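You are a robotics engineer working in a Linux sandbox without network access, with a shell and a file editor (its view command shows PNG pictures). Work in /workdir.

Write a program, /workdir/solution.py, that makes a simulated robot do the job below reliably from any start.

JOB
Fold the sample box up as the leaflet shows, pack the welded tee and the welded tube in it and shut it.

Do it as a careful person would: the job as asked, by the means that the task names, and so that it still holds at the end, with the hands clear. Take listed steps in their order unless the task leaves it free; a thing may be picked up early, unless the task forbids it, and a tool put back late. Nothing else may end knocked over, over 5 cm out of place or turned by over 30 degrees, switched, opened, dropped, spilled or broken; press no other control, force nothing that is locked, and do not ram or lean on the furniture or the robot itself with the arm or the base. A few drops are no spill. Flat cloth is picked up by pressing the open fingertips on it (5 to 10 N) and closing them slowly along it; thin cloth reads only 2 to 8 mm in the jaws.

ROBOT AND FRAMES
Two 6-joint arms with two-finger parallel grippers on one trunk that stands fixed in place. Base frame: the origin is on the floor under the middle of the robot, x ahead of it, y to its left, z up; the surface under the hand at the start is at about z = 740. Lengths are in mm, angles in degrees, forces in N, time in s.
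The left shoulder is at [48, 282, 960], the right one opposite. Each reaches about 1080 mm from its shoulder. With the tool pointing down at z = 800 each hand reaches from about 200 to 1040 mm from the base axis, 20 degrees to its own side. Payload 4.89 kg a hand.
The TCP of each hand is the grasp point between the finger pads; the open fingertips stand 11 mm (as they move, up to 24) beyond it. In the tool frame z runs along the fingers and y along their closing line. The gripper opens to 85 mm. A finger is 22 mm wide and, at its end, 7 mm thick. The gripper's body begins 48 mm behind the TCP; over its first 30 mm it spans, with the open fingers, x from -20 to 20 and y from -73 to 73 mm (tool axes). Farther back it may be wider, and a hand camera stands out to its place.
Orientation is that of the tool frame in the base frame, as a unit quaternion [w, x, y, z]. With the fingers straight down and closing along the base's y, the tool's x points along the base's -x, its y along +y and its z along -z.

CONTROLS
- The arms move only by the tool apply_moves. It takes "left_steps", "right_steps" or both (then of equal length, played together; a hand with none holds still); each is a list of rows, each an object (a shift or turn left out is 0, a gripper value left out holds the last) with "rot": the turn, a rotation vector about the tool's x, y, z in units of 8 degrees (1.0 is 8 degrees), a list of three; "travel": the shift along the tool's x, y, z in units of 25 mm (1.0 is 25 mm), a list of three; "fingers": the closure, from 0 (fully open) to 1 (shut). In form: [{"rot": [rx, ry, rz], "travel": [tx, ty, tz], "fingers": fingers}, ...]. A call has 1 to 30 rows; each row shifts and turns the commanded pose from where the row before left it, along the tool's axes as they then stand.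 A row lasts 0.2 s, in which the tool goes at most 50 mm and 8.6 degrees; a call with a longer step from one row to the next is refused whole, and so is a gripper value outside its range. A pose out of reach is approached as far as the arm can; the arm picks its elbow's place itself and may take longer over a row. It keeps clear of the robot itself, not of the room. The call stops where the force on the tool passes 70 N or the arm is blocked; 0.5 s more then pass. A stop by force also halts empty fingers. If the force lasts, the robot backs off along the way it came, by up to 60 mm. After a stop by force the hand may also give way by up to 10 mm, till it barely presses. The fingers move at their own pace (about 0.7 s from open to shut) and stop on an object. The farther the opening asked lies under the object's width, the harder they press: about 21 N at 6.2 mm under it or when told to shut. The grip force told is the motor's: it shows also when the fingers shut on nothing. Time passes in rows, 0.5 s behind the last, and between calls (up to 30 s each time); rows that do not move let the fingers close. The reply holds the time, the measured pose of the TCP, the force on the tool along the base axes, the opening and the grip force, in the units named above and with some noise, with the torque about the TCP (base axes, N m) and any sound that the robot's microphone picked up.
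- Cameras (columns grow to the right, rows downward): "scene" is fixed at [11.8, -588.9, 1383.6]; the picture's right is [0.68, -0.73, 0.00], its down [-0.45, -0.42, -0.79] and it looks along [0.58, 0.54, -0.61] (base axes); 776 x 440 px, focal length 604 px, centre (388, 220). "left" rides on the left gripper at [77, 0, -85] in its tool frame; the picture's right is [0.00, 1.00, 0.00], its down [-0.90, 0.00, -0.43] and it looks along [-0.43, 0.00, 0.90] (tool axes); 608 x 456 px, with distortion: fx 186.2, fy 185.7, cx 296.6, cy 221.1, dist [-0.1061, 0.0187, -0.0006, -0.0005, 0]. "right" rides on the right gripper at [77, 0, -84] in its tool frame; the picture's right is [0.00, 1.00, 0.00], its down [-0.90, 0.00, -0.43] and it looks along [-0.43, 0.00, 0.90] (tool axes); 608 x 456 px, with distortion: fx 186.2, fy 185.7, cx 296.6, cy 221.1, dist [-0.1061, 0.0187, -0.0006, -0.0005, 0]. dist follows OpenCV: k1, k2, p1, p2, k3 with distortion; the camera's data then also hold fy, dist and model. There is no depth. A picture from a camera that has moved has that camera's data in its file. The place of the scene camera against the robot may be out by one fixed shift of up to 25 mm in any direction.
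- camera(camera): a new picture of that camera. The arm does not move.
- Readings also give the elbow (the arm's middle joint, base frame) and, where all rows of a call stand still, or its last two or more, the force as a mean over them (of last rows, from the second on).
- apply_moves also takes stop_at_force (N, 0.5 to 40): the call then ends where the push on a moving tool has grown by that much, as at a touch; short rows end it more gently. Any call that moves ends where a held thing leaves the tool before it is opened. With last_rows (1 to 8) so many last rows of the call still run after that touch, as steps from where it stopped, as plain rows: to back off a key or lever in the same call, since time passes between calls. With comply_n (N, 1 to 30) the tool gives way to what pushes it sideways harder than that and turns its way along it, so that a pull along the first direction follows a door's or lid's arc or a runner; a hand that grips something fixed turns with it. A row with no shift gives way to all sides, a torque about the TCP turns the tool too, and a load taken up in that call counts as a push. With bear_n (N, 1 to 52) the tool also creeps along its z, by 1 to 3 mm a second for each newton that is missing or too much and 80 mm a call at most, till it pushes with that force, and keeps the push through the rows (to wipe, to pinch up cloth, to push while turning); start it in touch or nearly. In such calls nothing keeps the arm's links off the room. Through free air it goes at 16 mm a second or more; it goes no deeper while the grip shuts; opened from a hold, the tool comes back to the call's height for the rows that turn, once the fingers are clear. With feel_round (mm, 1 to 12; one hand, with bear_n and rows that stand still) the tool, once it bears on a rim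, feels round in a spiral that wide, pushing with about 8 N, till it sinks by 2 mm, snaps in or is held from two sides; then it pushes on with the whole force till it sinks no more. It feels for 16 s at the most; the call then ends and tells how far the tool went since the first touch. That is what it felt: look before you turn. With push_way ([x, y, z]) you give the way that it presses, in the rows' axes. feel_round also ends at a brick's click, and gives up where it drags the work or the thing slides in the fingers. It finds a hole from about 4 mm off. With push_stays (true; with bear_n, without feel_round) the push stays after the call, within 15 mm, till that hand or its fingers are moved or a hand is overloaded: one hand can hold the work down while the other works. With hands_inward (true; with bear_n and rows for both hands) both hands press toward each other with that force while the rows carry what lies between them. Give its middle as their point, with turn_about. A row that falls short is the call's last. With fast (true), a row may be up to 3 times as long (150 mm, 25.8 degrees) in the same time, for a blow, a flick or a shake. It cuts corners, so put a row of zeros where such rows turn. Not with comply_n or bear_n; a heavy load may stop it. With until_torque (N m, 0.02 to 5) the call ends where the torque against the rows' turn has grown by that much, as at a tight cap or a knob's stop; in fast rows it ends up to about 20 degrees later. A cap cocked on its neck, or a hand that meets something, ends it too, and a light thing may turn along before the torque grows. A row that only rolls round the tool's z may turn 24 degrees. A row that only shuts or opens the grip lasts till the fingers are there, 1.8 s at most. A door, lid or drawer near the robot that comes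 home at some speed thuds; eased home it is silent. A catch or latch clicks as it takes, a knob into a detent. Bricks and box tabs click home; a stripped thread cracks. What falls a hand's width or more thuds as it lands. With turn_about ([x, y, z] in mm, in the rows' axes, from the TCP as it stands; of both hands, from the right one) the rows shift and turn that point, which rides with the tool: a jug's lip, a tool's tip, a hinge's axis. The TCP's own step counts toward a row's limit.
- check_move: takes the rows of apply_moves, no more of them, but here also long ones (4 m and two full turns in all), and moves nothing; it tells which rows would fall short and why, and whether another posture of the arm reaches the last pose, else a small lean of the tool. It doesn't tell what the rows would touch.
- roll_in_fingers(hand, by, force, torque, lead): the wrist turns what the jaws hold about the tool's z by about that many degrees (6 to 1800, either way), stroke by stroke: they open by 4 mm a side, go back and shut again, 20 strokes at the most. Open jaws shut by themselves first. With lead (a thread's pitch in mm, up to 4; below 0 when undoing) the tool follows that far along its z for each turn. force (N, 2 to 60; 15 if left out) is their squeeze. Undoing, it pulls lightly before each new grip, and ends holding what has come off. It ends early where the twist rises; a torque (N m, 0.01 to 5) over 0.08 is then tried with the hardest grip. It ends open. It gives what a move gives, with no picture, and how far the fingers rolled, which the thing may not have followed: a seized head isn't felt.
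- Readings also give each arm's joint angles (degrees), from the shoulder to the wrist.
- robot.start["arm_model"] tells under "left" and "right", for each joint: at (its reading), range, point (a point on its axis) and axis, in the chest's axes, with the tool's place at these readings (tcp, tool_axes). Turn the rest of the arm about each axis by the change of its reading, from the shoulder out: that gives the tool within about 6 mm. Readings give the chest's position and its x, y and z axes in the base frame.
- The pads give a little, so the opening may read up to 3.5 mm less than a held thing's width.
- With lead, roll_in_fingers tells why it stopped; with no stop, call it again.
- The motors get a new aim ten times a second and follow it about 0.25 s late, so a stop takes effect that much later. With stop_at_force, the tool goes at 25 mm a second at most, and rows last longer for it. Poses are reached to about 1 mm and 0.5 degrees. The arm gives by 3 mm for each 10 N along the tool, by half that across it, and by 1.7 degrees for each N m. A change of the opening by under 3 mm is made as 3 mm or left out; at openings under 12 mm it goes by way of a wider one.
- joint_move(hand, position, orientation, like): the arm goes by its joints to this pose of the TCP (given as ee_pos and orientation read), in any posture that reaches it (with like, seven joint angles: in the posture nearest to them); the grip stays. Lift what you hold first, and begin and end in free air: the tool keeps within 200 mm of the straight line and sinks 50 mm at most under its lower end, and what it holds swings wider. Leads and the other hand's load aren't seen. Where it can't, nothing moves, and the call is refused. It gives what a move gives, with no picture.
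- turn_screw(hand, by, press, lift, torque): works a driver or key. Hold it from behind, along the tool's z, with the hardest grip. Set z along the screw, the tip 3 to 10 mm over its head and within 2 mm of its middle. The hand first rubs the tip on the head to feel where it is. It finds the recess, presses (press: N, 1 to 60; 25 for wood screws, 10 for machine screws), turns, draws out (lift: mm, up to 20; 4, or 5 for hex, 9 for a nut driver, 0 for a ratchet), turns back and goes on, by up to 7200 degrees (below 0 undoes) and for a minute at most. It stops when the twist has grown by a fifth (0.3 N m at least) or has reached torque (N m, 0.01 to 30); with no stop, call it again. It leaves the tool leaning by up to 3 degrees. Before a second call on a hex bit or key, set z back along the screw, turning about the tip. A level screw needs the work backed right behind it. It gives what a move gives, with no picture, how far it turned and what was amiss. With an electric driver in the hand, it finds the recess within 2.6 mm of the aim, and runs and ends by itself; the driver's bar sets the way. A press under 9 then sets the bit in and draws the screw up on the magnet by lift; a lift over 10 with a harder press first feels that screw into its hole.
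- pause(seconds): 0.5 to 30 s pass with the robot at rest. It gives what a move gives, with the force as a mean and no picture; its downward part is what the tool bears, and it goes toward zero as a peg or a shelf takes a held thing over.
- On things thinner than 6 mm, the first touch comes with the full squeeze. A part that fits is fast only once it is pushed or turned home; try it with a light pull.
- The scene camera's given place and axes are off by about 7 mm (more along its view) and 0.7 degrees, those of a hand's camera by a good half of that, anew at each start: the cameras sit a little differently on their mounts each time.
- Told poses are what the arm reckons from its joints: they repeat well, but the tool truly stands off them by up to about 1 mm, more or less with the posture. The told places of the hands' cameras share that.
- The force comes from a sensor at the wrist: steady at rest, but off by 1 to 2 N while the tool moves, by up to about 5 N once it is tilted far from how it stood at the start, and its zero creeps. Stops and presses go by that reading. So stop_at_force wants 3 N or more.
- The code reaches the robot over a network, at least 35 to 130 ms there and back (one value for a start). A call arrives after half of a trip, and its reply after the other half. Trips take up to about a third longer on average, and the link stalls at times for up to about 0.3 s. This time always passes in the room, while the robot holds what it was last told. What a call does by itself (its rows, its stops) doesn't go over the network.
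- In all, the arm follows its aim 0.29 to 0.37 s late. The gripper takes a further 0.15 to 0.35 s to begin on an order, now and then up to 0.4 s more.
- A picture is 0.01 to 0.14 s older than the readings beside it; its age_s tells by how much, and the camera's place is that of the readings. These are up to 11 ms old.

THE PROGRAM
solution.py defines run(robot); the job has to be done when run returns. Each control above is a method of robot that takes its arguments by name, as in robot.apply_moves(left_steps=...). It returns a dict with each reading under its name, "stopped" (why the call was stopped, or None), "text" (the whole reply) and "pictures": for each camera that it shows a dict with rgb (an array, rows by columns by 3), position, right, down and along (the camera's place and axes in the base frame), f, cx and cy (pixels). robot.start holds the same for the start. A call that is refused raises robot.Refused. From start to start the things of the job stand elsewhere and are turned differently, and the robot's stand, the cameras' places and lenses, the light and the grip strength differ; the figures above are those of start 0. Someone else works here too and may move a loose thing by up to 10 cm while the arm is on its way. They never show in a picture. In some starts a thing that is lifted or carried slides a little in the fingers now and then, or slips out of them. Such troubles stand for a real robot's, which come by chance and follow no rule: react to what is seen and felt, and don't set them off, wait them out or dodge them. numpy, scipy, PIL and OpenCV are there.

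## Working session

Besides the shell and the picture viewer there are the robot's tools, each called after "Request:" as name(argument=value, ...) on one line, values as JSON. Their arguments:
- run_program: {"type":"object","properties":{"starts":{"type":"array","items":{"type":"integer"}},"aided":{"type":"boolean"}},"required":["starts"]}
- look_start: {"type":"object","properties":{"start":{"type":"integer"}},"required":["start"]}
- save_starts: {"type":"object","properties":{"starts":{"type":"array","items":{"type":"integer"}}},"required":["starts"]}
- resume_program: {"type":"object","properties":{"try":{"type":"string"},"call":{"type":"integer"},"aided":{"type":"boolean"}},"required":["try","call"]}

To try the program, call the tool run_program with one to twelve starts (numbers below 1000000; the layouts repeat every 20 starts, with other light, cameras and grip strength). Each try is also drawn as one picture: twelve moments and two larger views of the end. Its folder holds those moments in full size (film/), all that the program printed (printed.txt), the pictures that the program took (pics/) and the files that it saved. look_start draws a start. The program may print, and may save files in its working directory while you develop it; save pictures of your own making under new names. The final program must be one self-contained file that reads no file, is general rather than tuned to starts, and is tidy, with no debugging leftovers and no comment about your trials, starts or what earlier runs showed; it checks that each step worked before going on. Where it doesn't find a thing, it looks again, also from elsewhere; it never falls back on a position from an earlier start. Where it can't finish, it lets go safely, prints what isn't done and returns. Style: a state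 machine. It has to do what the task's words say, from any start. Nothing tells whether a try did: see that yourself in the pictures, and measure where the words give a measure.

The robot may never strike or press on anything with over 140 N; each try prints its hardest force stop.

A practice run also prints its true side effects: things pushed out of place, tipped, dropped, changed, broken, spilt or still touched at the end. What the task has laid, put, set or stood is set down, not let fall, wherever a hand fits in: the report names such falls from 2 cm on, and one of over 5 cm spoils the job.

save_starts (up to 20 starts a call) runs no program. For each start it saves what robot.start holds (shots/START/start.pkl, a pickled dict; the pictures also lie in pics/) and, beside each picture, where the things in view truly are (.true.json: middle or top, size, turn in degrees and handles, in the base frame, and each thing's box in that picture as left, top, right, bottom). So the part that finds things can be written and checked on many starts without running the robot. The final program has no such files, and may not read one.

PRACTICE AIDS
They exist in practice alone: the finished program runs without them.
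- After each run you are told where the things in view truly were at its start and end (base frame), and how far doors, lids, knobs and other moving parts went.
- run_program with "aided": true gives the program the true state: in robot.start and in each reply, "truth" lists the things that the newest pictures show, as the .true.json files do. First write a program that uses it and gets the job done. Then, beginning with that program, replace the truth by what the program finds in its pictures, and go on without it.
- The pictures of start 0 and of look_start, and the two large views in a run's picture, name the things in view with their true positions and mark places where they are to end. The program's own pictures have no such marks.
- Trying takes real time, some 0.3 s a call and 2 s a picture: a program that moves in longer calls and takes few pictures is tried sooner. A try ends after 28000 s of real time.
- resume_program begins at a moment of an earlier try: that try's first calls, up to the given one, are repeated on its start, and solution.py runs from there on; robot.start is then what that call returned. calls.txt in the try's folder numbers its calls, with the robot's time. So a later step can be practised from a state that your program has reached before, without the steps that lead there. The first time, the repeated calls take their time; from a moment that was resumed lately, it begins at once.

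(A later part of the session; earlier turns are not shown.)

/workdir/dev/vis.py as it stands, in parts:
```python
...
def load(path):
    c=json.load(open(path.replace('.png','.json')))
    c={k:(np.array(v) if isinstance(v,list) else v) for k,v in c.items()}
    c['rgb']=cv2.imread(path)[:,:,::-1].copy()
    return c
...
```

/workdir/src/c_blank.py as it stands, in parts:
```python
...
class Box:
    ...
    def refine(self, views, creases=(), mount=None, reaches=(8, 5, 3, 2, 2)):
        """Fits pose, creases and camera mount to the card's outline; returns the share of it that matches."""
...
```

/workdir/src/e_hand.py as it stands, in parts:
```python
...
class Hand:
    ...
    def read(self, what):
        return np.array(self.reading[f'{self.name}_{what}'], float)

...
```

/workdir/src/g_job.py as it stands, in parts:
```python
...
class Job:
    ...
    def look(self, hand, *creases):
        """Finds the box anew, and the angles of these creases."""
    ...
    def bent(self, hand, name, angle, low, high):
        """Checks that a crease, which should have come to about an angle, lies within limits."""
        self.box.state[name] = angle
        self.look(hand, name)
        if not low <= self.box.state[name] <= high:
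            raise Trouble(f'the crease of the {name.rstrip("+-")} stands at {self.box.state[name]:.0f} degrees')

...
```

```bash
cd /workdir; cat src/g_job.py src/h_run.py; cat dev/spy.py dev/b.sh dev/r.sh dev/show.py dev/off.py
```

```text
# ---------------------------------------------------------------------------------------------- the job

class Job:
    """The states of the job. Each looks, acts, checks the outcome, and returns the next state's name."""

    def __init__(self, robot):
        self.robot = robot
        self.left, self.right = Hand(robot, 'left'), Hand(robot, 'right')
        self.front = self.back = None
        self.box = self.station = self.holder = None
        self.parts = {}

    # ---- looking

    def go_to_post(self, hand, y=150, z=170):
        """Takes a hand to where it looks at the box from its own side, above all that stands on the table."""
        if hand is self.back and self.box.state['back'] + self.box.state['lid'] > 25:
            y, z = max(y, 300) if z < 260 else y, 260
        p, R = self.station.pose([35, y if hand is self.back else -y, z], width=85)
        if np.linalg.norm(p - hand.p) > 3:
            hand.fly(hand.shifted(UP * max(p[2] - hand.p[2], 0)), (np.array([*p[:2], max(p[2], hand.p[2])]), R), (p, R), width=85)

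    def look(self, hand, *creases):
        """Finds the box anew, and the angles of these creases."""
        for y, z in ((150, 170), (120, 260), (220, 260)):
            self.go_to_post(hand, y, z)
            views = [hand.view()]
            if self.measure(views, creases):
                return views[0]
        raise Trouble('the box does not look as it should')

    def measure(self, views, creases):
        box = self.box
        before = dict(box.state)
        for lost in (False, True):
            if lost:
                box.search(views)
            for crease in creases:
                box.scan(views, crease, range(0, 121, 3))
            bent = [name for name in PANELS if name in creases or box.state[name]]
            if box.refine(views, bent) > 0.85:
                return True
            box.state.update(before)
        return False

    def find_part(self, hand, name):
        """Looks for a part where it was last seen, then around there."""
        last = self.parts[name].middle()
        for shift in ((0, 0, 130), (-40, -80 * hand.side, 200), (-40, 80 * hand.side, 200)):
            p, R = tool_pose(last + shift, width=85)
            p[0] = np.clip(p[0], self.station.state['x'] - 30, self.station.state['x'] + 70)
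            hand.fly((np.array([*p[:2], max(p[2], hand.p[2])]), R), (p, R), width=85)
            seen = find_parts(hand.view())
            if name in seen:
                self.parts[name] = seen[name]
                return seen[name]
        raise Trouble(f'the {name} is not to be seen')

    # ---- keeping the box still

    def place(self):
        """Brings the box to the station: squarely to the table first, so that it stays clear of the leaflet."""
        box, station = self.box, self.station
        for _ in range(8):
            strict = min(box.state['side+'], box.state['side-']) < 60
            shift, angle = station.at([0, 0, 0]) - box.at([0, 0, 0]), station.state['yaw'] - box.state['yaw']
            if abs(angle) > (3 if strict else 8) and box.state['back'] + box.state['lid'] < 5:
                self.go_to_post(self.back, 260)
                swing(self.front, self.back, box, angle)
                box.state['yaw'] += angle
                self.go_to_post(self.back)
            elif abs(shift[0]) > (5 if strict else 20) or abs(shift[1]) > (20 if strict else 35):
                self.go_to_post(self.back, 330, 260)
                slide(self.front, box, shift)
                box.state.update(x=station.state['x'], y=station.state['y'])
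            else:
                return
            self.look(self.front)
        raise Trouble('the box does not slide to its place')

    def pin(self, holder, point, lean, force=40):
        """Has one hand hold the box down at the station, and the other look at it."""
        self.unpin()
        self.look(holder)
        self.place()
        worker = self.back if holder is self.front else self.front
        self.go_to_post(worker)
        aim = self.box.at(point)
        hold(holder, self.box, np.array(point, float), lean, force)
        self.holder = holder
        self.look(worker)
        if np.linalg.norm(self.box.at(point) - aim) > 8:
            raise Trouble('the box was not where the fingers came down')

    def unpin(self):
        if self.holder:
            release(self.holder)
            self.go_to_post(self.holder)
            self.holder = None

    def expect(self, hand, what, **limits):
        """Measures creases that have just been bent; each has to lie within its limits."""
        self.look(hand, *limits)
        for name, (low, high) in limits.items():
            if not low <= self.box.state[name] <= high:
                raise Trouble(f'{what} stands at {self.box.state[name]:.0f} degrees')

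    def bent(self, hand, name, angle, low, high):
        """Checks that a crease, which should have come to about an angle, lies within limits."""
        self.box.state[name] = angle
        self.look(hand, name)
        if not low <= self.box.state[name] <= high:
            raise Trouble(f'the crease of the {name.rstrip("+-")} stands at {self.box.state[name]:.0f} degrees')

    # ---- moving the parts

    def pick(self, hand, name):
        part = self.find_part(hand, name)
        along = rotation(UP * part.state['yaw'])[:, 0]
        camera = along * np.sign(along @ [-1, 0.5 * np.sign(part.state['y']), 0])
        depth = 8 if self.box.covers(part.middle()) else 6

        def pose(z):
            return tool_pose(part.middle() + UP * z, camera=camera)

        hand.fly(pose(110), pose(40), width=56)
        if hand.touch(pose(depth), step=5):
            raise Trouble(f'the fingers came down on the {name}')
        if not 1.2 < hand.grip(0) < 42:
            raise Trouble(f'the {name} is not between the fingers')
        hand.carrying = True
        hand.move(pose(depth + 26))
        return depth

    def set_down(self, hand, pose):
        if not hand.touch(pose, force=4, step=3):
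            raise Trouble('the part found nothing to stand on')
        self.let_go(hand)

    def let_go(self, hand):
        hand.carrying = False
        hand.grip(min(hand.opening() + 14, 85))
        hand.fly(hand.shifted(UP * 110))

    def in_the_way(self, points):
        """Whether any of these points is where the blank or the hands have to go, or on the lid's side."""
        x, y, _ = self.station.local(points).T
        if np.any((y > -210) | (abs(x) < 28) & (y > -295)):
            return True
        x, y, _ = self.box.local(points).T
        return bool(np.any((abs(x) < 165) & (y > -210)))

    def free_spot(self, hand, chart):
        """A bare place on the table at the front side, to park a part."""
        shoulder = np.array([60, 420 * hand.side])
        around = np.array([[x, y, 0] for x in range(-54, 55, 6) for y in range(-36, 37, 6)])
        spots = [self.station.at([x, y, 0]) for y in range(-260, -440, -15) for x in (90, -90, 60, -60, 0, 130, -110)]
        for spot in spots:
            if np.linalg.norm(spot[:2] - shoulder) < 865 and chart.bare(spot + around) and not self.in_the_way(spot + around * [0.9, 0.7, 1]):
                return spot
        return None

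    # ---- the states

    def survey(self):
        """Finds the blank, the table's edge and the parts, and learns how the hand cameras sit."""
        hands = self.left, self.right
        for hand in hands:
            hand.fly(hand.shifted(UP * max(TABLE + 320 - hand.p[2], 0)), width=85)
        for hand in hands:
            hand.fly(tool_pose(np.array([500, 300 * hand.side, TABLE + 300]), width=85))
        overview = [hand.view() for hand in hands]
        scene = View(self.robot.camera(camera='scene')['pictures']['scene'], np.zeros(6))
        box = find_blank(overview + [scene])
        if box is None:
            raise Trouble('the blank is not to be seen')
        middle = box.at([0, 60, 0])
        for hand in hands:
            views = []
            for bearing, x, y in ((180, 30, 110), (110, -10, 0), (250, -10, 0), (180, 30, -30)):
                camera = rotation(UP * (180 + (bearing - 180) * hand.side))[:, 0]
                hand.fly(tool_pose(middle + [x, y * hand.side, 170], camera=camera, width=85))
                views.append(hand.view())
            hand.fly(tool_pose(np.array([middle[0] + 30, 350 * hand.side, TABLE + 260]), width=85))
            hand.mount[:] = 0
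            box.search(views)
            if box.refine(views, mount=hand.mount) < 0.9:
                raise Trouble('the pictures of the blank do not agree')
            overview += [views[0], views[3], hand.view()]
        self.box = box
        self.front, self.back = hands[::-box.lid_side]
        y = np.clip(box.state['y'] * box.lid_side, -30, 0) * box.lid_side
        edge, yaw = TableMap(overview).front_edge(y)
        self.station = Box(edge + 162, y, yaw, box.lid_side)
        for view in overview:
            for name, part in find_parts(view).items():
                if name not in self.parts or part.match > self.parts[name].match:
                    self.parts[name] = part
        if len(self.parts) < len(SHAPES):
            raise Trouble('the tee and the tube are not both to be seen')
        return 'clear'

    def clear(self):
        """Parks the parts at the front side, out of the way of the folding."""
        for name in sorted(self.parts, key=lambda name: self.station.local(self.parts[name].middle())[1]):
            if self.in_the_way(self.parts[name].corners().reshape(-1, 3)):
                hand = self.back if self.station.local(self.parts[name].middle())[1] > -100 else self.front
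                other = self.front if hand is self.back else self.back
                self.go_to_post(hand, 330, 260)
                self.go_to_post(self.front, 260, 170)
                spot = self.free_spot(hand, TableMap([self.front.view()]))
                if spot is None:
                    raise Trouble(f'there is no room to park the {name}')
                self.go_to_post(other, 520 if other is self.front else 330, 260)
                depth = self.pick(hand, name)
                inward = np.array([min(hand.p[0], self.station.state['x']), *hand.p[1:]])
                turned = tool_pose(spot + UP * (depth + 26))
                hand.move((inward, hand.R), (inward, turned[1]), turned, step=20)
                self.set_down(hand, tool_pose(spot + UP * (depth - 8)))
                self.parts[name].state.update(x=spot[0], y=spot[1], yaw=0)
                self.go_to_post(hand, 330, 260)
                self.find_part(self.front, name)
                return 'clear'
        return 'sides'

    def sides(self):
        for s, name in ((-1, 'side-'), (1, 'side+')):
            if self.box.state[name] < 78:
                self.pin(self.front, [-13 * s, -35, CARD], 30)
                if self.box.state[name] < 12:
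                    scoop(self.back, self.box, np.array([140 * s, 10, 0]), s * X, 49, 32, Y)
                    self.bent(self.back, name, 20, 12, 60)
                bend_side(self.back, self.box, s)
                self.bent(self.back, name, 94, 78, 110)
        return 'back_ears'

    def back_ears(self):
        self.pin(self.front, [0, -5, CARD], 30, 20)
        for s, name in ((1, 'back ear+'), (-1, 'back ear-')):
            bend_ear(self.back, self.box, s, 1)
            self.box.state[name] = 84
        self.look(self.back)
        return 'front_ears'

    def front_ears(self):
        self.pin(self.back, [0, 25, CARD], -30)
        for s, name in ((1, 'front ear+'), (-1, 'front ear-')):
            bend_ear(self.front, self.box, s, -1)
            self.box.state[name] = 84
        self.look(self.front)
        return 'front_wall'

    def front_wall(self):
        if self.holder is not self.back:
            self.pin(self.back, [0, 25, CARD], -30)
        scoop(self.front, self.box, np.array([0, -184, 0]), -Y, 51, 37)
        self.bent(self.front, 'inner', 10, 4, 60)
        raise_front(self.front, self.box)
        crease_front(self.front, self.box)
        if roll_front(self.front, self.box) > 11:
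            raise Trouble('the inner wall did not go down')
        seat_front(self.front, self.box)
        self.box.state.update(front=90, top=90, inner=90)
        self.look(self.front)
        return 'back_wall'

    def back_wall(self):
        self.pin(self.front, [0, -30, CARD], 30)
        scoop(self.back, self.box, np.array([0, 323.6, 0]), Y, 193, 104)
        self.box.state.update(lid=6, flap=11)
        self.look(self.back)
        raise_back(self.back, self.box)
        self.box.state.update(back=48, lid=39, flap=5)
        self.look(self.back)
        return 'wings'

    def wings(self):
        for s, name in ((-1, 'wing-'), (1, 'wing+')):
            twist_wing(self.back, self.box, s)
            self.box.state[name] = 58
            self.look(self.back)
            squeeze_wing(self.back, self.box, s)
            self.box.state[name] = 103
            self.look(self.back)
        return 'flap'

    def flap(self):
        bend_flap(self.back, self.box)
        self.box.state.update(back=43, lid=33, flap=54)
        self.look(self.back)
        return 'pack'

    def pack(self):
        self.unpin()
        hand, box = self.front, self.box
        for name, y in (('tee', 28), ('tube', -25)):
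            self.look(hand)
            depth = self.pick(hand, name)
            hand.move(box.pose([0, -150, depth + 26]), box.pose([0, -135, depth + 64]), box.pose([0, y, depth + 64]), step=12)
            self.set_down(hand, box.pose([0, y, depth - 5]))
        self.look(hand)
        return 'shut'

    def shut(self):
        box = self.box
        self.look(self.back)
        hold(self.front, box, np.array([0, -78.5, 52]), 45, 20)
        lower_lid(self.back, box)
        self.front.move(self.front.shifted(UP * 10), step=2)
        self.front.p = self.front.measured()[0]
        tilt_lid(self.back, box, 40)
        tuck_flap(self.front, box)
        tilt_lid(self.back, box, 22)
        self.front.move(self.front.shifted(box.way([0, -30, 0])), step=4)
        self.front.fly(self.front.shifted(UP * 50), box.jaws(np.array([0, -55, 100]), 20))
        self.back.fly(self.back.drawn_back(100))
        self.front.touch(box.jaws(np.array([0, -55, 50]), 20), force=15)
        self.front.pause(10)
        self.front.move(box.jaws(np.array([0, -55, 70]), 20), step=3)
        box.state.update(back=88, lid=92, flap=85)
        self.look(self.front)
        return 'done'


def run(robot):
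    job = Job(robot)
    state = 'survey'
    while state != 'done':
        state = getattr(job, state)()


# ---------------------------------------------------------------- development aids
import sys, os, time, pickle, json, traceback
LOG = open('log.txt', 'w'); BRIEF = open('brief.txt', 'w')
def log(*a):
    print(*a, file=LOG); LOG.flush()
def brief(*a):
    log(*a); print(*a, file=BRIEF); BRIEF.flush()
MINE = {'left side': 'side-', 'right side': 'side+', 'front wall': 'front', 'back wall': 'back', 'wall top': 'top', 'inner wall': 'inner', 'lid': 'lid', 'lid flap': 'flap',
        'left lid wing': 'wing-', 'right lid wing': 'wing+', 'left front ear': 'front ear-', 'right front ear': 'front ear+', 'left back ear': 'back ear-', 'right back ear': 'back ear+'}
def short(n): return n.replace('front ear', 'fe').replace('back ear', 'be')
class D:
    n = int(os.environ.get('N0', 0)); T = {}; shown = {}; job = None; looks = []; t = 0; last = {}
def fmt(v): return ' '.join('%.0f' % x for x in v)
def true_state():
    if 'sample box' not in D.T: return {}
    t = D.T['sample box']; flip = abs(t['yaw']) > 90
    s = {'x': t['centre'][0], 'y': t['centre'][1], 'yaw': wrap(t['yaw'], 180)}
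    for n, m in MINE.items():
        if n in D.T: s[m.translate(str.maketrans('+-', '-+')) if flip else m] = D.T[n]['now']
    return s
def truth_line(r):
    T = {t['name'].replace('sample box ', ''): t for t in r.get('truth') or []}
    D.T.update(T); out = []
    for n, v in true_state().items():
        if n in PANELS and abs(v - D.shown.get(n, 0)) > 1.5: out.append('%s=%.0f' % (short(n), v)); D.shown[n] = v
    for n in ('sample box', 'welded tee', 'welded tube'):
        if n in T:
            t = T[n]; v = '%s@%d,%d,%d/%d/%d' % ({'sample box': ''}.get(n, n[7:]), *t['centre'], t['yaw'], t['tilt'])
            if D.shown.get(n) != v: out.append(v); D.shown[n] = v
    return ' '.join(out)
class Spy:
    def __init__(self, robot):
        self._r = robot; self.start = robot.start; self.Refused = robot.Refused
        brief('start', truth_line(robot.start))
    def __getattr__(self, name):
        f = getattr(self._r, name)
        def call(**kw):
            r = f(**kw); D.n += 1; s = truth_line(r)
            if name == 'apply_moves':
                D.t = r['t']
                extra = [l[:70] for l in r['text'].split('\n') if not l.startswith(('left', 'right', 't:', 'chest', 'hardest', 'stops so'))]
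                h = 'left' if 'left_steps' in kw else 'right'; o = 'left' if h == 'right' else 'right'
                p = np.array(r[h + '_ee_pos']); R = Rotation.from_quat(np.roll(r[h + '_orientation'], -1)).as_matrix()
                p = p + R @ [0, 0, finger_reach(r[h + '_gripper_width'])]
                F, G = np.array(r[h + '_wrist_force']), np.array(r[o + '_wrist_force'])
                if D.job and D.job.box:
                    b = D.job.box; p = b.local(p); F = F @ b.axes(); G = G @ b.axes()
                who = [x.name for x in traceback.extract_stack()[:-1] if x.filename == traceback.extract_stack()[-1].filename and x.name not in ('play', 'move', 'run', 'wrapped', 'tidy_run')][-2:]
                odd = [e for e in extra if 'stop_at_force' not in kw and 'bear_n' not in kw and 'held' not in e or 'heard' in e or 'held' in e and 'release' not in who or 'reach' in e] or np.linalg.norm(F) > 55
                (brief if odd else log)('#%d %.0fs %s %s tip %s F %s w%.0f oF %s | %s %s' % (D.n, r['t'], '.'.join(who), h[0], fmt(p), fmt(F), r[h + '_gripper_width'], fmt(G), s, extra or ''))
            elif name == 'camera':
                for p in r['pictures'].values(): p['n'] = D.n; p['name'] = kw['camera']
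                if s: log('#%d cam %s | %s' % (D.n, kw['camera'], s))
            else:
                log('#%d %s | %s' % (D.n, name, s))
            return r
        return call
def spy_on(cls, name, before=None, after=None):
    f = getattr(cls, name)
    def wrapped(self, *a, **k):
        c = before(self, *a) if before else None
        r = f(self, *a, **k)
        if after: after(self, r, c, *a)
        return r
    setattr(cls, name, wrapped)
def after_refine(box, q, c, *a): D.q = q
def after_measure(job, ok, before, views, creases, *a):
    T = true_state(); s = job.box.state
    D.looks.append(dict(pics=[(v.picture['n'], (v.picture['name'], list(v.picture['position']), v.picture['age_s']), v.mount.copy()) for v in views], before=before, after=dict(s), truth=T, creases=creases, ok=ok, side=job.box.lid_side))
    pickle.dump(D.looks, open('looks.pkl', 'wb'))
    err = ' '.join('%s%+.1f' % (k, s[k] - T[k]) for k in ('x', 'y', 'yaw') if T)
    ang = ' '.join('%s=%.0f%s' % (short(k), s[k], '(%.0f)' % T[k] if k in T else '') for k in PANELS
                   if k in creases or abs(s[k] - D.last.get(k, 0)) > 2.5 or 'ear' not in k and abs(s[k] - T.get(k, s[k])) > 4)
    D.last = dict(s)
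    brief('#%d %.0fs look %s q%.2f%s %s,%s/%.1f %s %s' % (D.n, D.t, views[0].picture['name'][0], D.q, '' if ok else ' FAIL', round(s['x']), round(s['y']), s['yaw'], err, ang))
def after_part(job, p, c, hand, name, *a):
    t = D.T.get('welded ' + name)
    brief('#%d part %s m%.2f %s%s' % (D.n, name, p.match, fmt(p.state.values()), ' err ' + fmt([p.state['x'] - t['centre'][0], p.state['y'] - t['centre'][1], wrap(p.state['yaw'] - t['yaw'], 180)]) if t else ''))
def before_state(name):
    def f(job):
        D.job = job; brief('== %s #%d %.0fs' % (name, D.n, D.t))
        keep = {k: v for k, v in job.__dict__.items() if k in ('box', 'station', 'parts', 'packed', 'edge')}
        plain = lambda v: {k: plain(x) for k, x in v.items()} if isinstance(v, dict) else ('obj', type(v).__name__, v.__dict__) if hasattr(v, '__dict__') else v
        pickle.dump(dict(state=name, keep=plain(keep), holder=job.holder and job.holder.name, hands={h.name: (h.p, h.R, h.mount) for h in (job.left, job.right)}), open('at_%d.pkl' % D.n, 'wb'))
        if name in globals().get('STOP', ()): raise SystemExit
    return f
def restore(job, path):
    d = pickle.load(open(path, 'rb')); D.n = int(path.split('_')[-1][:-4])
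    def back(v):
        if isinstance(v, dict): return {k: back(x) for k, x in v.items()}
        if isinstance(v, tuple) and v[0] == 'obj':
            o = globals()[v[1]].__new__(globals()[v[1]]); o.__dict__.update(v[2]); return o
        return v
    job.__dict__.update(back(d['keep']))
    for h in (job.left, job.right): h.p, h.R, h.mount = d['hands'][h.name]
    job.front, job.back = (job.left, job.right)[::-job.box.lid_side]; job.holder = d['holder'] and getattr(job, d['holder'])
    return d['state']
spy_on(Box, 'refine', None, after_refine)
spy_on(Job, 'measure', lambda job, *a: dict(job.box.state), after_measure)
if globals().get('TRUTH'):
    _measure = Job.measure
    def _helped(job, views, creases):
        job.box.state.update({k: v if abs(v) > 1 else 0 for k, v in true_state().items() if k in PANELS})
        _measure(job, views, ())
        job.box.state.update({k: v if abs(v) > 1 else 0 for k, v in true_state().items() if k in PANELS})
        return True
    Job.measure = _helped
spy_on(Job, 'find_part', None, after_part)
for _n in ('survey', 'clear', 'sides', 'back_ears', 'front_ears', 'front_wall', 'inner_wall', 'back_wall', 'wings', 'flap', 'pack', 'shut', 'check'):
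    if hasattr(Job, _n): spy_on(Job, _n, before_state(_n))
spy_on(Job, 'survey', None, lambda job, *a: brief('station', fmt([job.station.state[k] for k in ('x', 'y')]), '%.1f' % job.station.state['yaw'], 'q%.2f' % D.q, job.left.mount.round(1), job.right.mount.round(1)))
_init = Trouble.__init__
def _noted(self, *a):
    _init(self, *a); brief('#%d TROUBLE %s' % (D.n, a[0]))
Trouble.__init__ = _noted
if globals().get('RESUME'):
    Job.survey = lambda job: restore(job, RESUME)
tidy_run = run
def run(robot):
    try:
        tidy_run(Spy(robot))
    except SystemExit:
        pass
    except Exception:
        brief(traceback.format_exc()[-500:] if not isinstance(sys.exc_info()[1], Trouble) else 'gave up')
    brief('end #%d %.0fs' % (D.n, D.t), ' '.join('%s=%.0f' % (short(k), v) for k, v in true_state().items()))
#!/bin/bash
# b.sh            -> tidy solution; b.sh dbg ['python line'] -> with the spy
cd /workdir; cat src/*.py > solution.py
if [ -n "$1" ]; then echo -e "\n$2" >> solution.py; cat dev/spy.py >> solution.py; fi
python3 -m py_compile solution.py
#!/bin/bash
# r.sh [pattern]: brief logs of the last batch of runs
cd /workdir; n=$(ls runs | tail -1 | cut -d_ -f1)
for d in runs/${n}_*; do echo "---- $d"; grep -E "${1:-.}" $d/brief.txt | cut -c1-${W:-200} | tail -${T:-70}; done
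"""show.py run n1 n2 ... [t]: overlays of looks (estimate, or truth with t)."""
import sys; sys.path.insert(0,'/workdir/dev')
from off import *
def looks(run):
    d=glob.glob('/workdir/runs/%s*'%run)[0]
    out=pickle.load(open(d+'/looks.pkl','rb'))
    for L in out: L['dir']=d
    return out
_idx={}
def path_of(d,n,h):
    if isinstance(h,str): return '%s/pics/%03d_%s.png'%(d,{122:152,131:163}[n],h)
    if d not in _idx: _idx[d]=[(f,json.load(open(f))) for f in sorted(glob.glob(d+'/pics/*.json')) if 'true' not in f]
    return min(_idx[d],key=lambda t:np.linalg.norm(np.array(t[1]['position'])-h[1])+100*abs(t[1].get('age_s',0)-h[2])+0.001*abs(int(t[0].split('/')[-1].split('_')[0])-n*1.15))[0].replace('.json','.png')
def views_of(L): return [View(pic(path_of(L['dir'],n,h)),m) for n,h,m in L['pics']]
def box_of(L,key):
    b=Box(0,0,0,L['side']); b.state.update(L[key]); return b
if __name__=='__main__':
    key='truth' if 't' in sys.argv else 'after'; ns=[int(a) for a in sys.argv[2:] if a.isdigit()]
    ims=[]
    for L in looks(sys.argv[1]):
        for v,p in zip(views_of(L),L['pics']) if any(p[0] in ns for p in L['pics']) else ():
            im=overlay(v,box_of(L,key),2 if len(ns)<3 else 1.5); ims.append(im[:int(im.shape[0]*0.75)])
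    tile(ims,2 if len(ims)>2 else 1)
"""Offline access to the source parts."""
import sys, json, glob, pickle, time
G = {}
for f in sorted(glob.glob('/workdir/src/*.py')):
    exec(compile(open(f).read(), f, 'exec'), globals())
def pic(path):
    c = json.load(open(path.replace('.png', '.json')))
    c['rgb'] = cv2.imread(path)[:, :, ::-1].copy()
    return c
def overlay(view, box, s=2):
    im = cv2.resize(view.picture['rgb'][:, :, ::-1], None, fx=s, fy=s, interpolation=cv2.INTER_CUBIC)
    pt = lambda p: tuple(np.round(((p + 0.5) * s - 0.5) * 16).astype(int))
    for o in box.outlines():
        cv2.polylines(im, [np.round(((view.project(o) + 0.5) * s - 0.5) * 16).astype(np.int32)], True, (255, 0, 0), 1, cv2.LINE_AA, 4)
    kept, face, px, out = box.silhouette(view)
    if len(kept):
        sh = view.rim(px, out, 2)
        for p, o, d in zip(px, out, sh):
            cv2.circle(im, pt(p + (0 if np.isnan(d) else d) * o), 24, (0, 0, 255) if np.isnan(d) else (0, 255, 255), -1, cv2.LINE_AA, 4)
    return im
def tile(ims, cols, out='/workdir/tmp/m.png'):
    h = max(i.shape[0] for i in ims); w = max(i.shape[1] for i in ims)
    W = np.zeros((h * -(-len(ims) // cols), w * min(cols, len(ims)), 3), np.uint8)
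    for k, i in enumerate(ims): W[k // cols * h:k // cols * h + i.shape[0], k % cols * w:k % cols * w + i.shape[1]] = i
    cv2.imwrite(out, W)
```

View /workdir/start0/pics/000_scene.png

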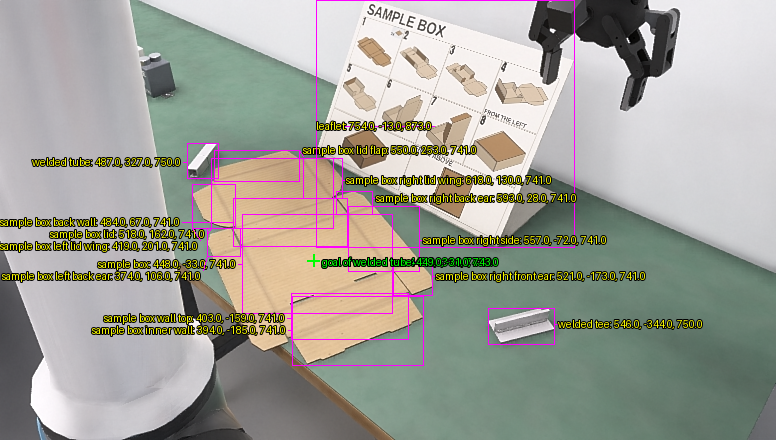

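```bash
cd /workdir; ls runs | tail -12; for r in 040 041 042 043 044 045; do d=$(ls -d runs/${r}_* | head -1); echo "--- $d"; cut -c1-190 $d/brief.txt; done
```

```text
037_start1
038_start10
038_start14
038_start18
038_start2
039_start0
040_start0
041_start0
042_start0
043_start0
044_start0
045_start0
--- runs/040_start0
start @448,-33,741/-20/0 tee@546,-344,750/-30/0 tube@487,327,750/-147/0
== survey #0 0s
station 464 -30 0.0 q0.99 [ 5.1  1.3 -0.1  0.1  0.6  0.1] [ 3.1 -0.   7.1 -0.4 -0.2 -0.1]
== clear #29 41s
#36 part tube m0.97 486 326 32 err -1 -1 -1
#53 part tube m0.97 376 -290 180 err -0 -0 -0
== clear #53 91s
== sides #53 91s
#55 93s look r q1.00 447,-34/-19.7 x-0.6 y-1.1 yaw+0.3 
#60 106s drag.release r tip 15 5 12 F -1 -0 -0 w60 oF -0 0 0 |  ['stopped in row 4 (right hand): the held thing left the tool; the comma']
#64 110s look r q0.98 452,-34/-18.8 x-1.2 y-1.3 yaw+0.2 
#69 122s drag.release r tip 12 4 14 F -0 -0 0 w69 oF -0 0 0 |  ['stopped in row 4 (right hand): the held thing left the tool; the comma']
#73 127s look r q0.97 454,-34/-18.1 x-1.1 y-1.3 yaw-0.1 
#78 139s drag.release r tip 11 2 14 F -0 0 -0 w70 oF 0 0 -0 |  ['stopped in row 4 (right hand): the held thing left the tool; the comma']
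#82 144s look r q0.91 455,-35/-17.7 x-1.1 y-1.7 yaw+0.3 
#87 156s drag.release r tip 9 2 12 F -0 -0 -0 w69 oF -0 0 -0 |  ['stopped in row 4 (right hand): the held thing left the tool; the comma']
#91 161s look r q1.00 455,-34/-17.5 x-0.8 y-1.4 yaw-0.5 
#96 173s drag.release r tip 9 2 15 F -0 -0 -0 w69 oF 0 0 -0 |  ['stopped in row 4 (right hand): the held thing left the tool; the comma']
#100 178s look r q0.94 456,-34/-17.4 x-1.3 y-1.4 yaw-0.4 
#105 190s drag.release r tip 8 2 13 F -0 -0 -0 w69 oF 0 0 0 |  ['stopped in row 4 (right hand): the held thing left the tool; the comma']
#109 195s look r q0.98 456,-34/-17.1 x-0.7 y-1.4 yaw-0.1 
#114 207s drag.release r tip 8 1 13 F -1 -0 0 w70 oF 1 0 0 |  ['stopped in row 4 (right hand): the held thing left the tool; the comma']
#118 212s look r q0.96 456,-35/-17.0 x-0.6 y-1.9 yaw-0.0 
#123 224s drag.release r tip 8 2 11 F -1 -0 0 w67 oF 0 -0 0 |  ['stopped in row 3 (right hand): the held thing left the tool; the comma']
#127 228s look r q0.98 457,-34/-16.8 x-1.2 y-1.2 yaw+0.2 
#127 TROUBLE the box does not slide to its place
Traceback (most recent call last):
  File "solution.py", line 1276, in run
    tidy_run(Spy(robot))
    ~~~~~~~~^^^^^^^^^^^^
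  File "solution.py", line 1159, in run
    state = getattr(job, state)()
  File "solution.py", line 1225, in wrapped
    r = f(self, *a, **k)
  File "solution.py", line 1059, in sides
    self.pin(self.front, [-13 * s, -35, CARD], 30)
    ~~~~~~~~^^^^^^^^^^^^^^^^^^^^^^^^^^^^^^^^^^^^^^
  File "solution.py", line 915, in pin
    self.place()
    ~~~~~~~~~~^^
  File "solution.py", line 909, in place
    raise Trouble('the box does not slide to its place')
<run_path>.Trouble: the box does not slide to its place

end #127 228s x=458 y=-33 yaw=-17 side-=0 side+=0 front=0 back=0 top=-0 inner=-0 lid=-0 flap=0 wing-=0 wing+=0 fe-=0 fe+=0 be-=0 be+=0
--- runs/041_start0
start @448,-33,741/-20/0 tee@546,-344,750/-30/0 tube@377,-289,750/-180/0
== sides #53 0s
#55 93s look r q1.00 447,-34/-19.7 x-0.7 y-1.0 yaw+0.3 
#72 120s look r q0.98 417,-31/-5.5 x-0.5 y-1.1 yaw-0.5 
#87 144s look r q0.95 410,-31/-2.0 x-0.8 y-1.5 yaw-0.0 
#97 162s look r q0.96 458,-31/-0.2 x-0.5 y-1.6 yaw-0.2 
#106 176s look r q0.98 463,-30/-0.0 x-1.0 y-1.0 yaw-0.0 
#111 188s look l q1.00 462,-29/0.1 x-2.3 y+0.1 yaw+0.1 
#122 214s look l q0.97 465,-30/-0.5 x-3.0 y-0.6 yaw-0.5 side-=29(20)
#131 253s look l q0.85 FAIL 465,-30/-0.5 x-3.0 y+0.4 yaw-0.5 side-=94(93)
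#133 255s look l q0.69 FAIL 465,-30/-0.5 x-3.0 y+0.4 yaw-0.5 side-=94(93)
#135 257s look l q0.62 FAIL 465,-30/-0.5 x-3.0 y+0.4 yaw-0.5 side-=94(93)
#135 TROUBLE the box does not look as it should
gave up
end #135 257s x=468 y=-30 yaw=0 side-=93 side+=0 front=0 back=0 top=-0 inner=-0 lid=-0 flap=0 wing-=0 wing+=0 fe-=-35 fe+=0 be-=-35 be+=0
--- runs/042_start0
start @448,-33,741/-20/0 tee@546,-344,750/-30/0 tube@377,-289,750/-180/0
== sides #53 0s
#55 93s look r q1.00 447,-34/-19.7 x-0.8 y-0.8 yaw+0.3 
#71 119s look r q0.99 419,-31/-5.5 x-0.3 y-0.7 yaw-0.5 
#87 144s look r q0.95 412,-31/-1.9 x-0.3 y-1.6 yaw+0.1 
#97 162s look r q0.96 459,-31/-0.2 x-0.4 y-1.0 yaw-0.2 
#106 175s look r q0.95 463,-30/-0.1 x-1.1 y-1.4 yaw-0.1 
#111 187s look l q1.00 461,-30/-0.0 x-2.5 y-0.6 yaw-0.0 
#121 214s look l q1.00 466,-30/-0.5 x-2.1 y+0.1 yaw+0.5 side-=21(20)
#129 251s look l q0.98 466,-30/-0.4 x-2.1 y-0.4 yaw-0.4 side-=96(94) fe-=-39(-38) be-=-38(-38)
#134 260s look r q0.92 466,-31/-0.6 x-1.2 y-0.5 yaw+0.4 
#138 269s look l q0.98 464,-30/-0.5 x-2.7 y+0.3 yaw+0.5 
#148 295s look l q0.99 464,-30/-0.2 x-2.3 y+0.3 yaw-0.2 side+=24(24)
#156 332s look l q0.97 464,-30/-0.1 x-2.7 y+0.2 yaw-0.1 side+=83(82) fe+=-36(-38) be+=-37(-38)
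#156 TROUBLE the crease of the side stands at 82 degrees
gave up
end #156 332s x=467 y=-30 yaw=0 side-=94 side+=82 front=0 back=0 top=-0 inner=-0 lid=-0 flap=0 wing-=0 wing+=0 fe-=-38 fe+=-38 be-=-38 be+=-38
--- runs/043_start0
start @448,-33,741/-20/0 tee@546,-344,750/-30/0 tube@377,-289,750/-180/0
== sides #53 0s
#55 93s look r q1.00 447,-34/-19.7 x-0.8 y-0.8 yaw+0.3 
#71 120s look r q0.98 418,-31/-5.5 x-0.3 y-1.4 yaw-0.5 
#86 144s look r q0.99 410,-31/-1.5 x-1.6 y-1.5 yaw+0.5 
#96 162s look r q0.95 457,-31/-0.0 x-0.8 y-1.1 yaw-0.0 
#105 175s look r q0.96 463,-30/0.1 x-0.7 y-1.5 yaw+0.1 
#111 188s look l q1.00 462,-29/0.3 x-2.3 y-0.4 yaw+0.3 
#122 214s look l q0.99 466,-30/-0.3 x-2.7 y-0.2 yaw-0.3 side-=21(20)
#130 251s look l q0.98 466,-30/-0.2 x-2.6 y-0.2 yaw-0.2 side-=96(94) fe-=-39(-38) be-=-38(-38)
#135 260s look r q0.91 468,-31/-0.3 x-1.1 y-1.0 yaw-0.3 
#139 269s look l q0.99 466,-30/-0.3 x-2.5 y+0.1 yaw-0.3 
#150 297s look l q0.99 466,-30/0.0 x-2.0 y-0.5 yaw+0.0 side+=25(25)
#158 334s look l q0.98 466,-30/0.1 x-2.7 y-0.3 yaw+0.1 side+=95(94) fe+=-39(-38) be+=-39(-39)
== back_ears #158 334s
#163 342s look r q0.91 468,-31/0.0 x-1.1 y-1.3 yaw+0.0 
#167 352s look l q0.98 466,-30/0.0 x-2.7 y-0.2 yaw+0.0 
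#182 396s look l q0.98 464,-32/1.7 x-2.5 y+0.4 yaw-0.3 side+=84(83) be+=83(83) side-=85(84) be-=88(85)
== front_ears #182 396s
#187 404s look l q0.98 465,-31/1.8 x-2.5 y-0.3 yaw-0.2 
#191 414s look r q0.87 466,-32/1.7 x-0.7 y-1.4 yaw-0.3 
#205 461s look r q0.90 467,-32/1.7 x-1.3 y-1.4 yaw-0.3 side+=89(87) fe+=78(82) side-=90(88) fe-=79(82)
== front_wall #205 461s
#215 482s look r q0.87 467,-31/1.7 x-0.9 y-1.7 yaw-0.3 top=16(11) inner=9(10) fe+=85(82) be-=84(85)
#215 TROUBLE the crease of the inner stands at 10 degrees
gave up
end #215 482s x=468 y=-29 yaw=2 side-=88 side+=87 front=1 back=0 top=11 inner=10 lid=-0 flap=0 wing-=0 wing+=0 fe-=82 fe+=82 be-=85 be+=82
--- runs/044_start0
start side-=88 side+=87 fe-=82 fe+=82 be-=85 be+=82 @468,-31,741/2/0 tee@546,-344,750/-30/0 tube@377,-289,750/-180/0
== front_wall #205 0s
#215 482s look r q0.90 467,-30/1.7 x-0.7 y-0.4 yaw-0.3 top=19(15) inner=5(6) side+=89(87) fe+=82(82) be+=82(82) side-=90(88) fe-=78(82) be-=87(85)
#235 548s front_wall.roll_front r tip 1 -69 19 F 1 2 1 w27 oF -1 1 39 | inner=53 ['stopped in row 3 (right hand): the held thing left the tool; the comma']
#243 564s seat_front.bear r tip -0 -76 52 F -4 -0 18 w0 oF -0 -0 38 | top=86 inner=94 ['heard: click, click']
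#249 580s look r q0.87 467,-31/1.3 x-1.8 y-0.9 yaw-0.7 front=91(89) top=87(88) inner=91(91) fe+=86(90) side-=93(90) fe-=86(90)
== back_wall #249 580s
#254 589s look r q0.87 468,-32/1.4 x-1.3 y-1.1 yaw-0.6 
#259 599s look l q0.96 467,-31/1.8 x-2.2 y-0.3 yaw-0.2 top=89(88) fe+=90(90) fe-=90(90) be-=83(84)
#270 629s look l q0.98 468,-33/1.9 x-2.1 y-0.1 yaw-0.1 flap=11(10)
#272 634s back_wall.raise_back l tip 2 297 26 F 2 -0 0 w50 oF -2 -3 10 | flap=12 @471,-43,741/2/0 ['stopped in row 10 (right hand): the force on the tool passed its limit']
#272 TROUBLE the left hand was stopped (stopped in row 10 (right hand): the force on the tool passed its limit at 70 N (the readings are from after the stop); the commanded pose is now the m
gave up
end #272 634s x=471 y=-43 yaw=2 side-=90 side+=90 front=89 back=0 top=88 inner=91 lid=-0 flap=12 wing-=0 wing+=0 fe-=90 fe+=90 be-=84 be+=82
--- runs/045_start0
start side-=90 side+=90 front=89 top=88 inner=91 fe-=90 fe+=90 be-=84 be+=82 @469,-30,741/2/0 tee@546,-344,750/-30/0 tube@377,-289,750/-180/0
== back_wall #249 0s
#254 589s look r q0.90 467,-31/1.5 x-1.3 y-1.4 yaw-0.5 front=91(89) top=86(88) inner=91(91) side+=91(90) fe+=86(90) be+=84(82) side-=93(90) fe-=87(90) be-=87(84)
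#258 599s look l q0.99 466,-31/1.7 x-1.9 y-0.7 yaw-0.3 top=89(88) fe+=90(90) fe-=90(90) be-=83(84)
#269 626s look l q0.96 466,-33/1.7 x-2.7 y-1.1 yaw-0.3 lid=6(6) flap=9(11) be-=81(84)
#283 682s look l q0.93 468,-32/1.7 x-1.0 y+0.0 yaw-0.3 back=48(48) lid=36(36) be+=86(86) be-=87(87)
== wings #283 682s
#293 710s look l q0.88 469,-33/2.0 x-0.2 y-0.7 yaw-0.0 flap=2(5) wing-=58(58)
#298 720s wings.squeeze_wing l tip -80 119 142 F -1 -0 -1 w29 oF -2 1 39 | wing-=123 ['stopped in row 4 (left hand): the held thing left the tool; the comman']
#306 745s look l q0.93 469,-33/1.7 x-2.0 y-1.4 yaw-0.3 front=85(89) top=62(88) inner=104(91) back=44(45) flap=6(5) wing-=104(103)
#317 773s look l q0.94 469,-36/1.8 x-1.8 y-4.3 yaw-0.2 front=89(89) top=92(88) inner=91(91) back=42(46) lid=39(34) wing+=49(58)
#322 783s wings.squeeze_wing l tip 82 124 142 F 5 -1 1 w28 oF -2 0 40 | wing+=123 ['stopped in row 4 (left hand): the held thing left the tool; the comman']
#330 808s look l q0.94 469,-36/1.9 x-1.9 y-3.9 yaw-0.1 front=94(89) top=54(88) inner=101(91) fe+=84(90) wing+=100(103) side-=93(90) fe-=81(90)
== flap #330 808s
#340 832s look l q0.89 469,-34/1.9 x-2.0 y-1.7 yaw-0.1 top=89(88) inner=91(91) back=35(36) flap=54(51) wing+=94(103) side-=90(90) fe-=90(90) wing-=109(103)
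== pack #340 832s
#345 841s look r q0.84 FAIL 469,-34/1.9 x-1.0 y-1.7 yaw-0.1 front=89(89) flap=51(51) fe+=90(90) wing+=103(103) wing-=103(103)
#347 part tee m0.99 546 -344 150 err -0 -0 0
#358 872s look r q0.87 468,-33/1.3 x-1.8 y-0.6 yaw-0.7 fe+=86(90) fe-=85(90) wing-=99(103)
#360 part tube m0.94 376 -289 181 err -0 0 1
#370 899s look r q0.85 FAIL 468,-33/1.3 x-1.8 y-0.6 yaw-0.7 fe+=90(90) fe-=90(90) wing-=103(103)
== shut #370 899s
#371 899s look l q0.94 468,-35/1.9 x-1.7 y-2.6 yaw-0.1 front=94(89) top=91(88) back=33(36) lid=39(36) flap=56(51) fe+=82(90) wing+=93(103) fe-=83(90) wing-=109(103)
#379 922s shut r tip -0 -70 60 F -0 2 1 w66 oF 1 1 1 | @470,-31,741/2/0 tee@469,-7,753/2/0 ['stopped in row 5 (right hand): the held thing left the tool; the comma']
#385 938s shut r tip -0 -85 54 F -0 1 1 w0 oF 1 1 2 | lid=81 flap=93 @471,-36,741/2/0 tee@469,-11,753/2/0 tube@470,-62,753/-179/0 ['stopped in row 4 (left hand): the held thing left the tool
#394 962s look r q0.86 469,-38/1.7 x-2.2 y-0.6 yaw-0.3 front=91(89) top=88(88) back=89(88) lid=94(94) flap=86(86) fe+=85(90) be+=89(89) wing+=102(102) fe-=86(90) be-=89(89) wing-=103(103)
end #394 962s x=471 y=-37 yaw=2 side-=90 side+=90 front=89 back=88 top=88 inner=92 lid=94 flap=86 wing-=103 wing+=102 fe-=90 fe+=90 be-=89 be+=89
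```

```bash
cd /workdir; ls -la tmp | head -50; cat shots/0/pics/*scene.true.json | python3 -c "
import json,sys
d=json.load(sys.stdin)
for t in (d if isinstance(d,list) else d.get('things',d)): print(json.dumps(t)[:330])
" | head -30
```

```text
total 12732
drwxr-xr-x  2 agent agent    4096 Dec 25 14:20 .
drwxr-xr-x 10 agent agent    4096 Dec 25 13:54 ..
-rw-r--r--  1 agent agent     704 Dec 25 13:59 a.txt
-rw-r--r--  1 agent agent 5292313 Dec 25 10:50 all0.png
-rw-r--r--  1 agent agent 3791937 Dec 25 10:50 all1.png
-rw-r--r--  1 agent agent     476 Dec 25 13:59 b.txt
-rw-r--r--  1 agent agent 1137741 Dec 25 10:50 leaf.png
-rw-r--r--  1 agent agent       0 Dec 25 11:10 log.txt
-rw-r--r--  1 agent agent 1813103 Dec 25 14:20 m.png
-rw-r--r--  1 agent agent  972434 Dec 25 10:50 s.png
-rw-r--r--  1 agent agent     651 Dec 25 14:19 t.py
{"name": "sample box", "centre": [448.0, -33.0, 741.0], "size": [183.0, 163.0, 3.0], "yaw": -20.0, "tilt": 0, "foot_top_z": [740.0, 743.0], "box": [242, 214, 392, 313]}
{"name": "welded tee", "centre": [546.0, -344.0, 750.0], "size": [80.0, 40.0, 21.0], "yaw": -30.0, "tilt": 0, "foot_top_z": [740.0, 761.0], "box": [488, 308, 554, 344]}
{"name": "sample box inside", "top": [449.0, -31.0, 743.0], "size": [156.0, 126.0], "yaw": -20.0}
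{"name": "welded tube", "centre": [487.0, 327.0, 750.0], "size": [90.0, 20.0, 20.0], "yaw": -147.0, "tilt": 0, "foot_top_z": [740.0, 760.0], "box": [187, 143, 218, 178]}
{"name": "sample box lid flap", "centre": [550.0, 253.0, 741.0], "handles": [[555.0, 265.0, 741.0]], "moves": "turns", "axis": [0.94, -0.34, 0.0], "pivot": [543.0, 234.0, 741.0], "now": 0.0, "shut_open": [90.0, 0.0], "box": [214, 150, 299, 181]}
{"name": "sample box lid", "centre": [518.0, 162.0, 741.0], "moves": "turns", "axis": [0.94, -0.34, 0.0], "pivot": [492.0, 90.0, 741.0], "now": 0.0, "shut_open": [90.0, 0.0], "box": [211, 158, 333, 228]}
{"name": "sample box right lid wing", "centre": [618.0, 130.0, 741.0], "handles": [[636.0, 136.0, 741.0]], "moves": "turns", "axis": [-0.34, -0.94, 0.0], "pivot": [600.0, 133.0, 741.0], "now": 0.0, "shut_open": [90.0, 0.0], "box": [303, 158, 342, 198]}
{"name": "sample box left lid wing", "centre": [419.0, 201.0, 741.0], "handles": [[410.0, 216.0, 741.0]], "moves": "turns", "axis": [0.34, 0.94, 0.0], "pivot": [436.0, 192.0, 741.0], "now": 0.0, "shut_open": [90.0, 0.0], "box": [192, 184, 235, 228]}
{"name": "sample box right front ear", "centre": [521.0, -173.0, 741.0], "handles": [[509.0, -193.0, 741.0]], "moves": "turns", "axis": [-0.94, 0.34, 0.0], "pivot": [532.0, -146.0, 741.0], "now": -0.0, "shut_open": [90.0, 0.0], "box": [393, 261, 432, 295]}
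{"name": "leaflet", "centre": [754.0, -13.0, 873.0], "size": [420.0, 193.0, 265.0], "yaw": -89.0, "tilt": 0, "foot_top_z": [740.0, 1005.0], "box": [316, 0, 574, 247]}
{"name": "sample box back wall", "centre": [484.0, 67.0, 741.0], "moves": "turns", "axis": [0.94, -0.34, 0.0], "pivot": [475.0, 44.0, 741.0], "now": -0.0, "shut_open": [90.0, 0.0], "box": [233, 198, 347, 246]}
{"name": "sample box right back ear", "centre": [593.0, 28.0, 741.0], "handles": [[596.0, 49.0, 741.0]], "moves": "turns", "axis": [0.94, -0.34, 0.0], "pivot": [584.0, 2.0, 741.0], "now": 0.0, "shut_open": [90.0, 0.0], "box": [336, 191, 372, 214]}
{"name": "sample box left back ear", "centre": [374.0, 106.0, 741.0], "handles": [[391.0, 122.0, 741.0]], "moves": "turns", "axis": [0.94, -0.34, 0.0], "pivot": [364.0, 80.0, 741.0], "now": 0.0, "shut_open": [90.0, 0.0], "box": [207, 228, 240, 256]}
{"name": "sample box inner wall", "centre": [394.0, -185.0, 741.0], "handles": [[388.0, -200.0, 741.0]], "moves": "turns", "axis": [-0.94, 0.34, 0.0], "pivot": [402.0, -162.0, 741.0], "now": 0.0, "shut_open": [90.0, 0.0], "box": [292, 296, 423, 365]}
{"name": "sample box wall top", "centre": [403.0, -159.0, 741.0], "moves": "turns", "axis": [-0.94, 0.34, 0.0], "pivot": [404.0, -156.0, 741.0], "now": -0.0, "shut_open": [90.0, 0.0], "box": [291, 293, 408, 339]}
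{"name": "sample box right side", "centre": [557.0, -72.0, 741.0], "moves": "turns", "axis": [-0.34, -0.94, 0.0], "pivot": [534.0, -64.0, 741.0], "now": 0.0, "shut_open": [90.0, 0.0], "box": [348, 206, 419, 271]}
```

View /workdir/tmp/leaf.png

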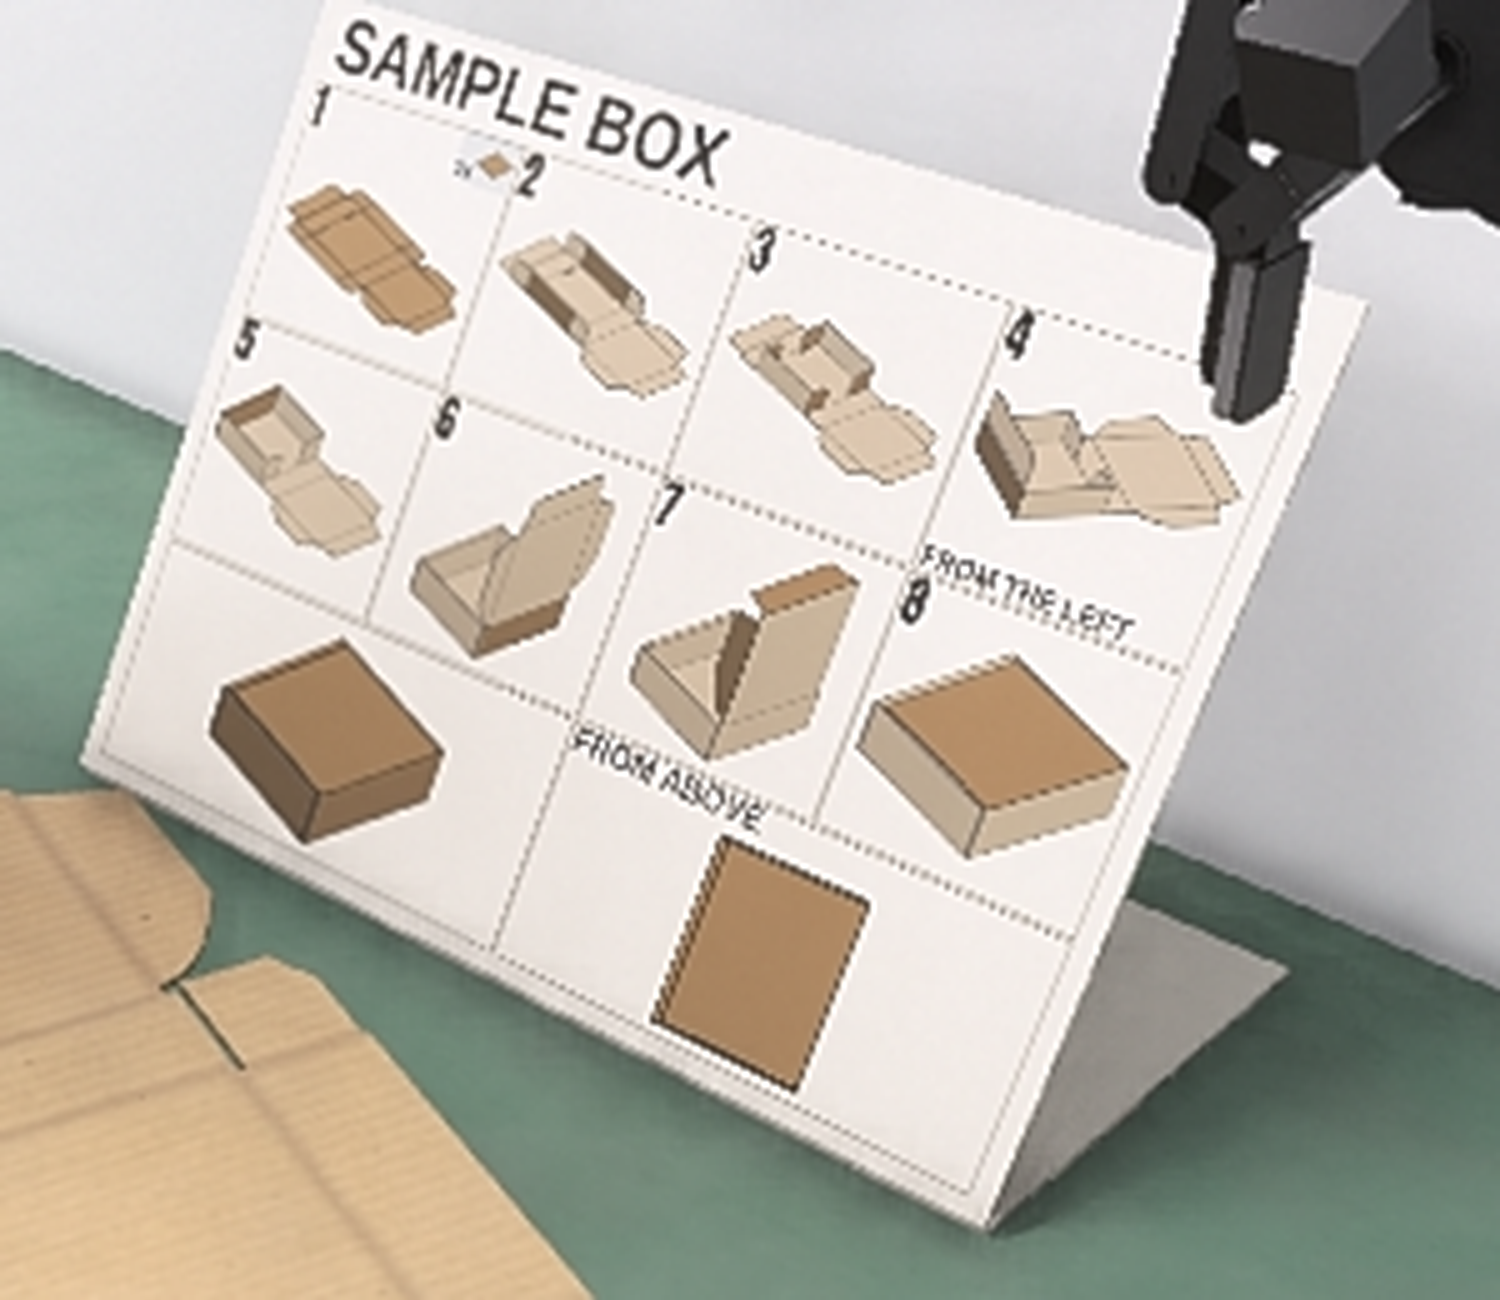

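```bash
cd /workdir; python3 - <<'E'
import re
s=open('src/g_job.py').read()
s=s.replace("""        self.bent(self.front, 'inner', 10, 4, 60)
""","""        self.box.state.update(top=13, inner=8)
        self.look(self.front)
""")
s=s.replace("if box.refine(views, bent) > 0.85:","if box.refine(views, bent) > 0.75:")
open('src/g_job.py','w').write(s)
E
dev/b.sh dbg "TRUTH=1"
```

```text
(no output)
```

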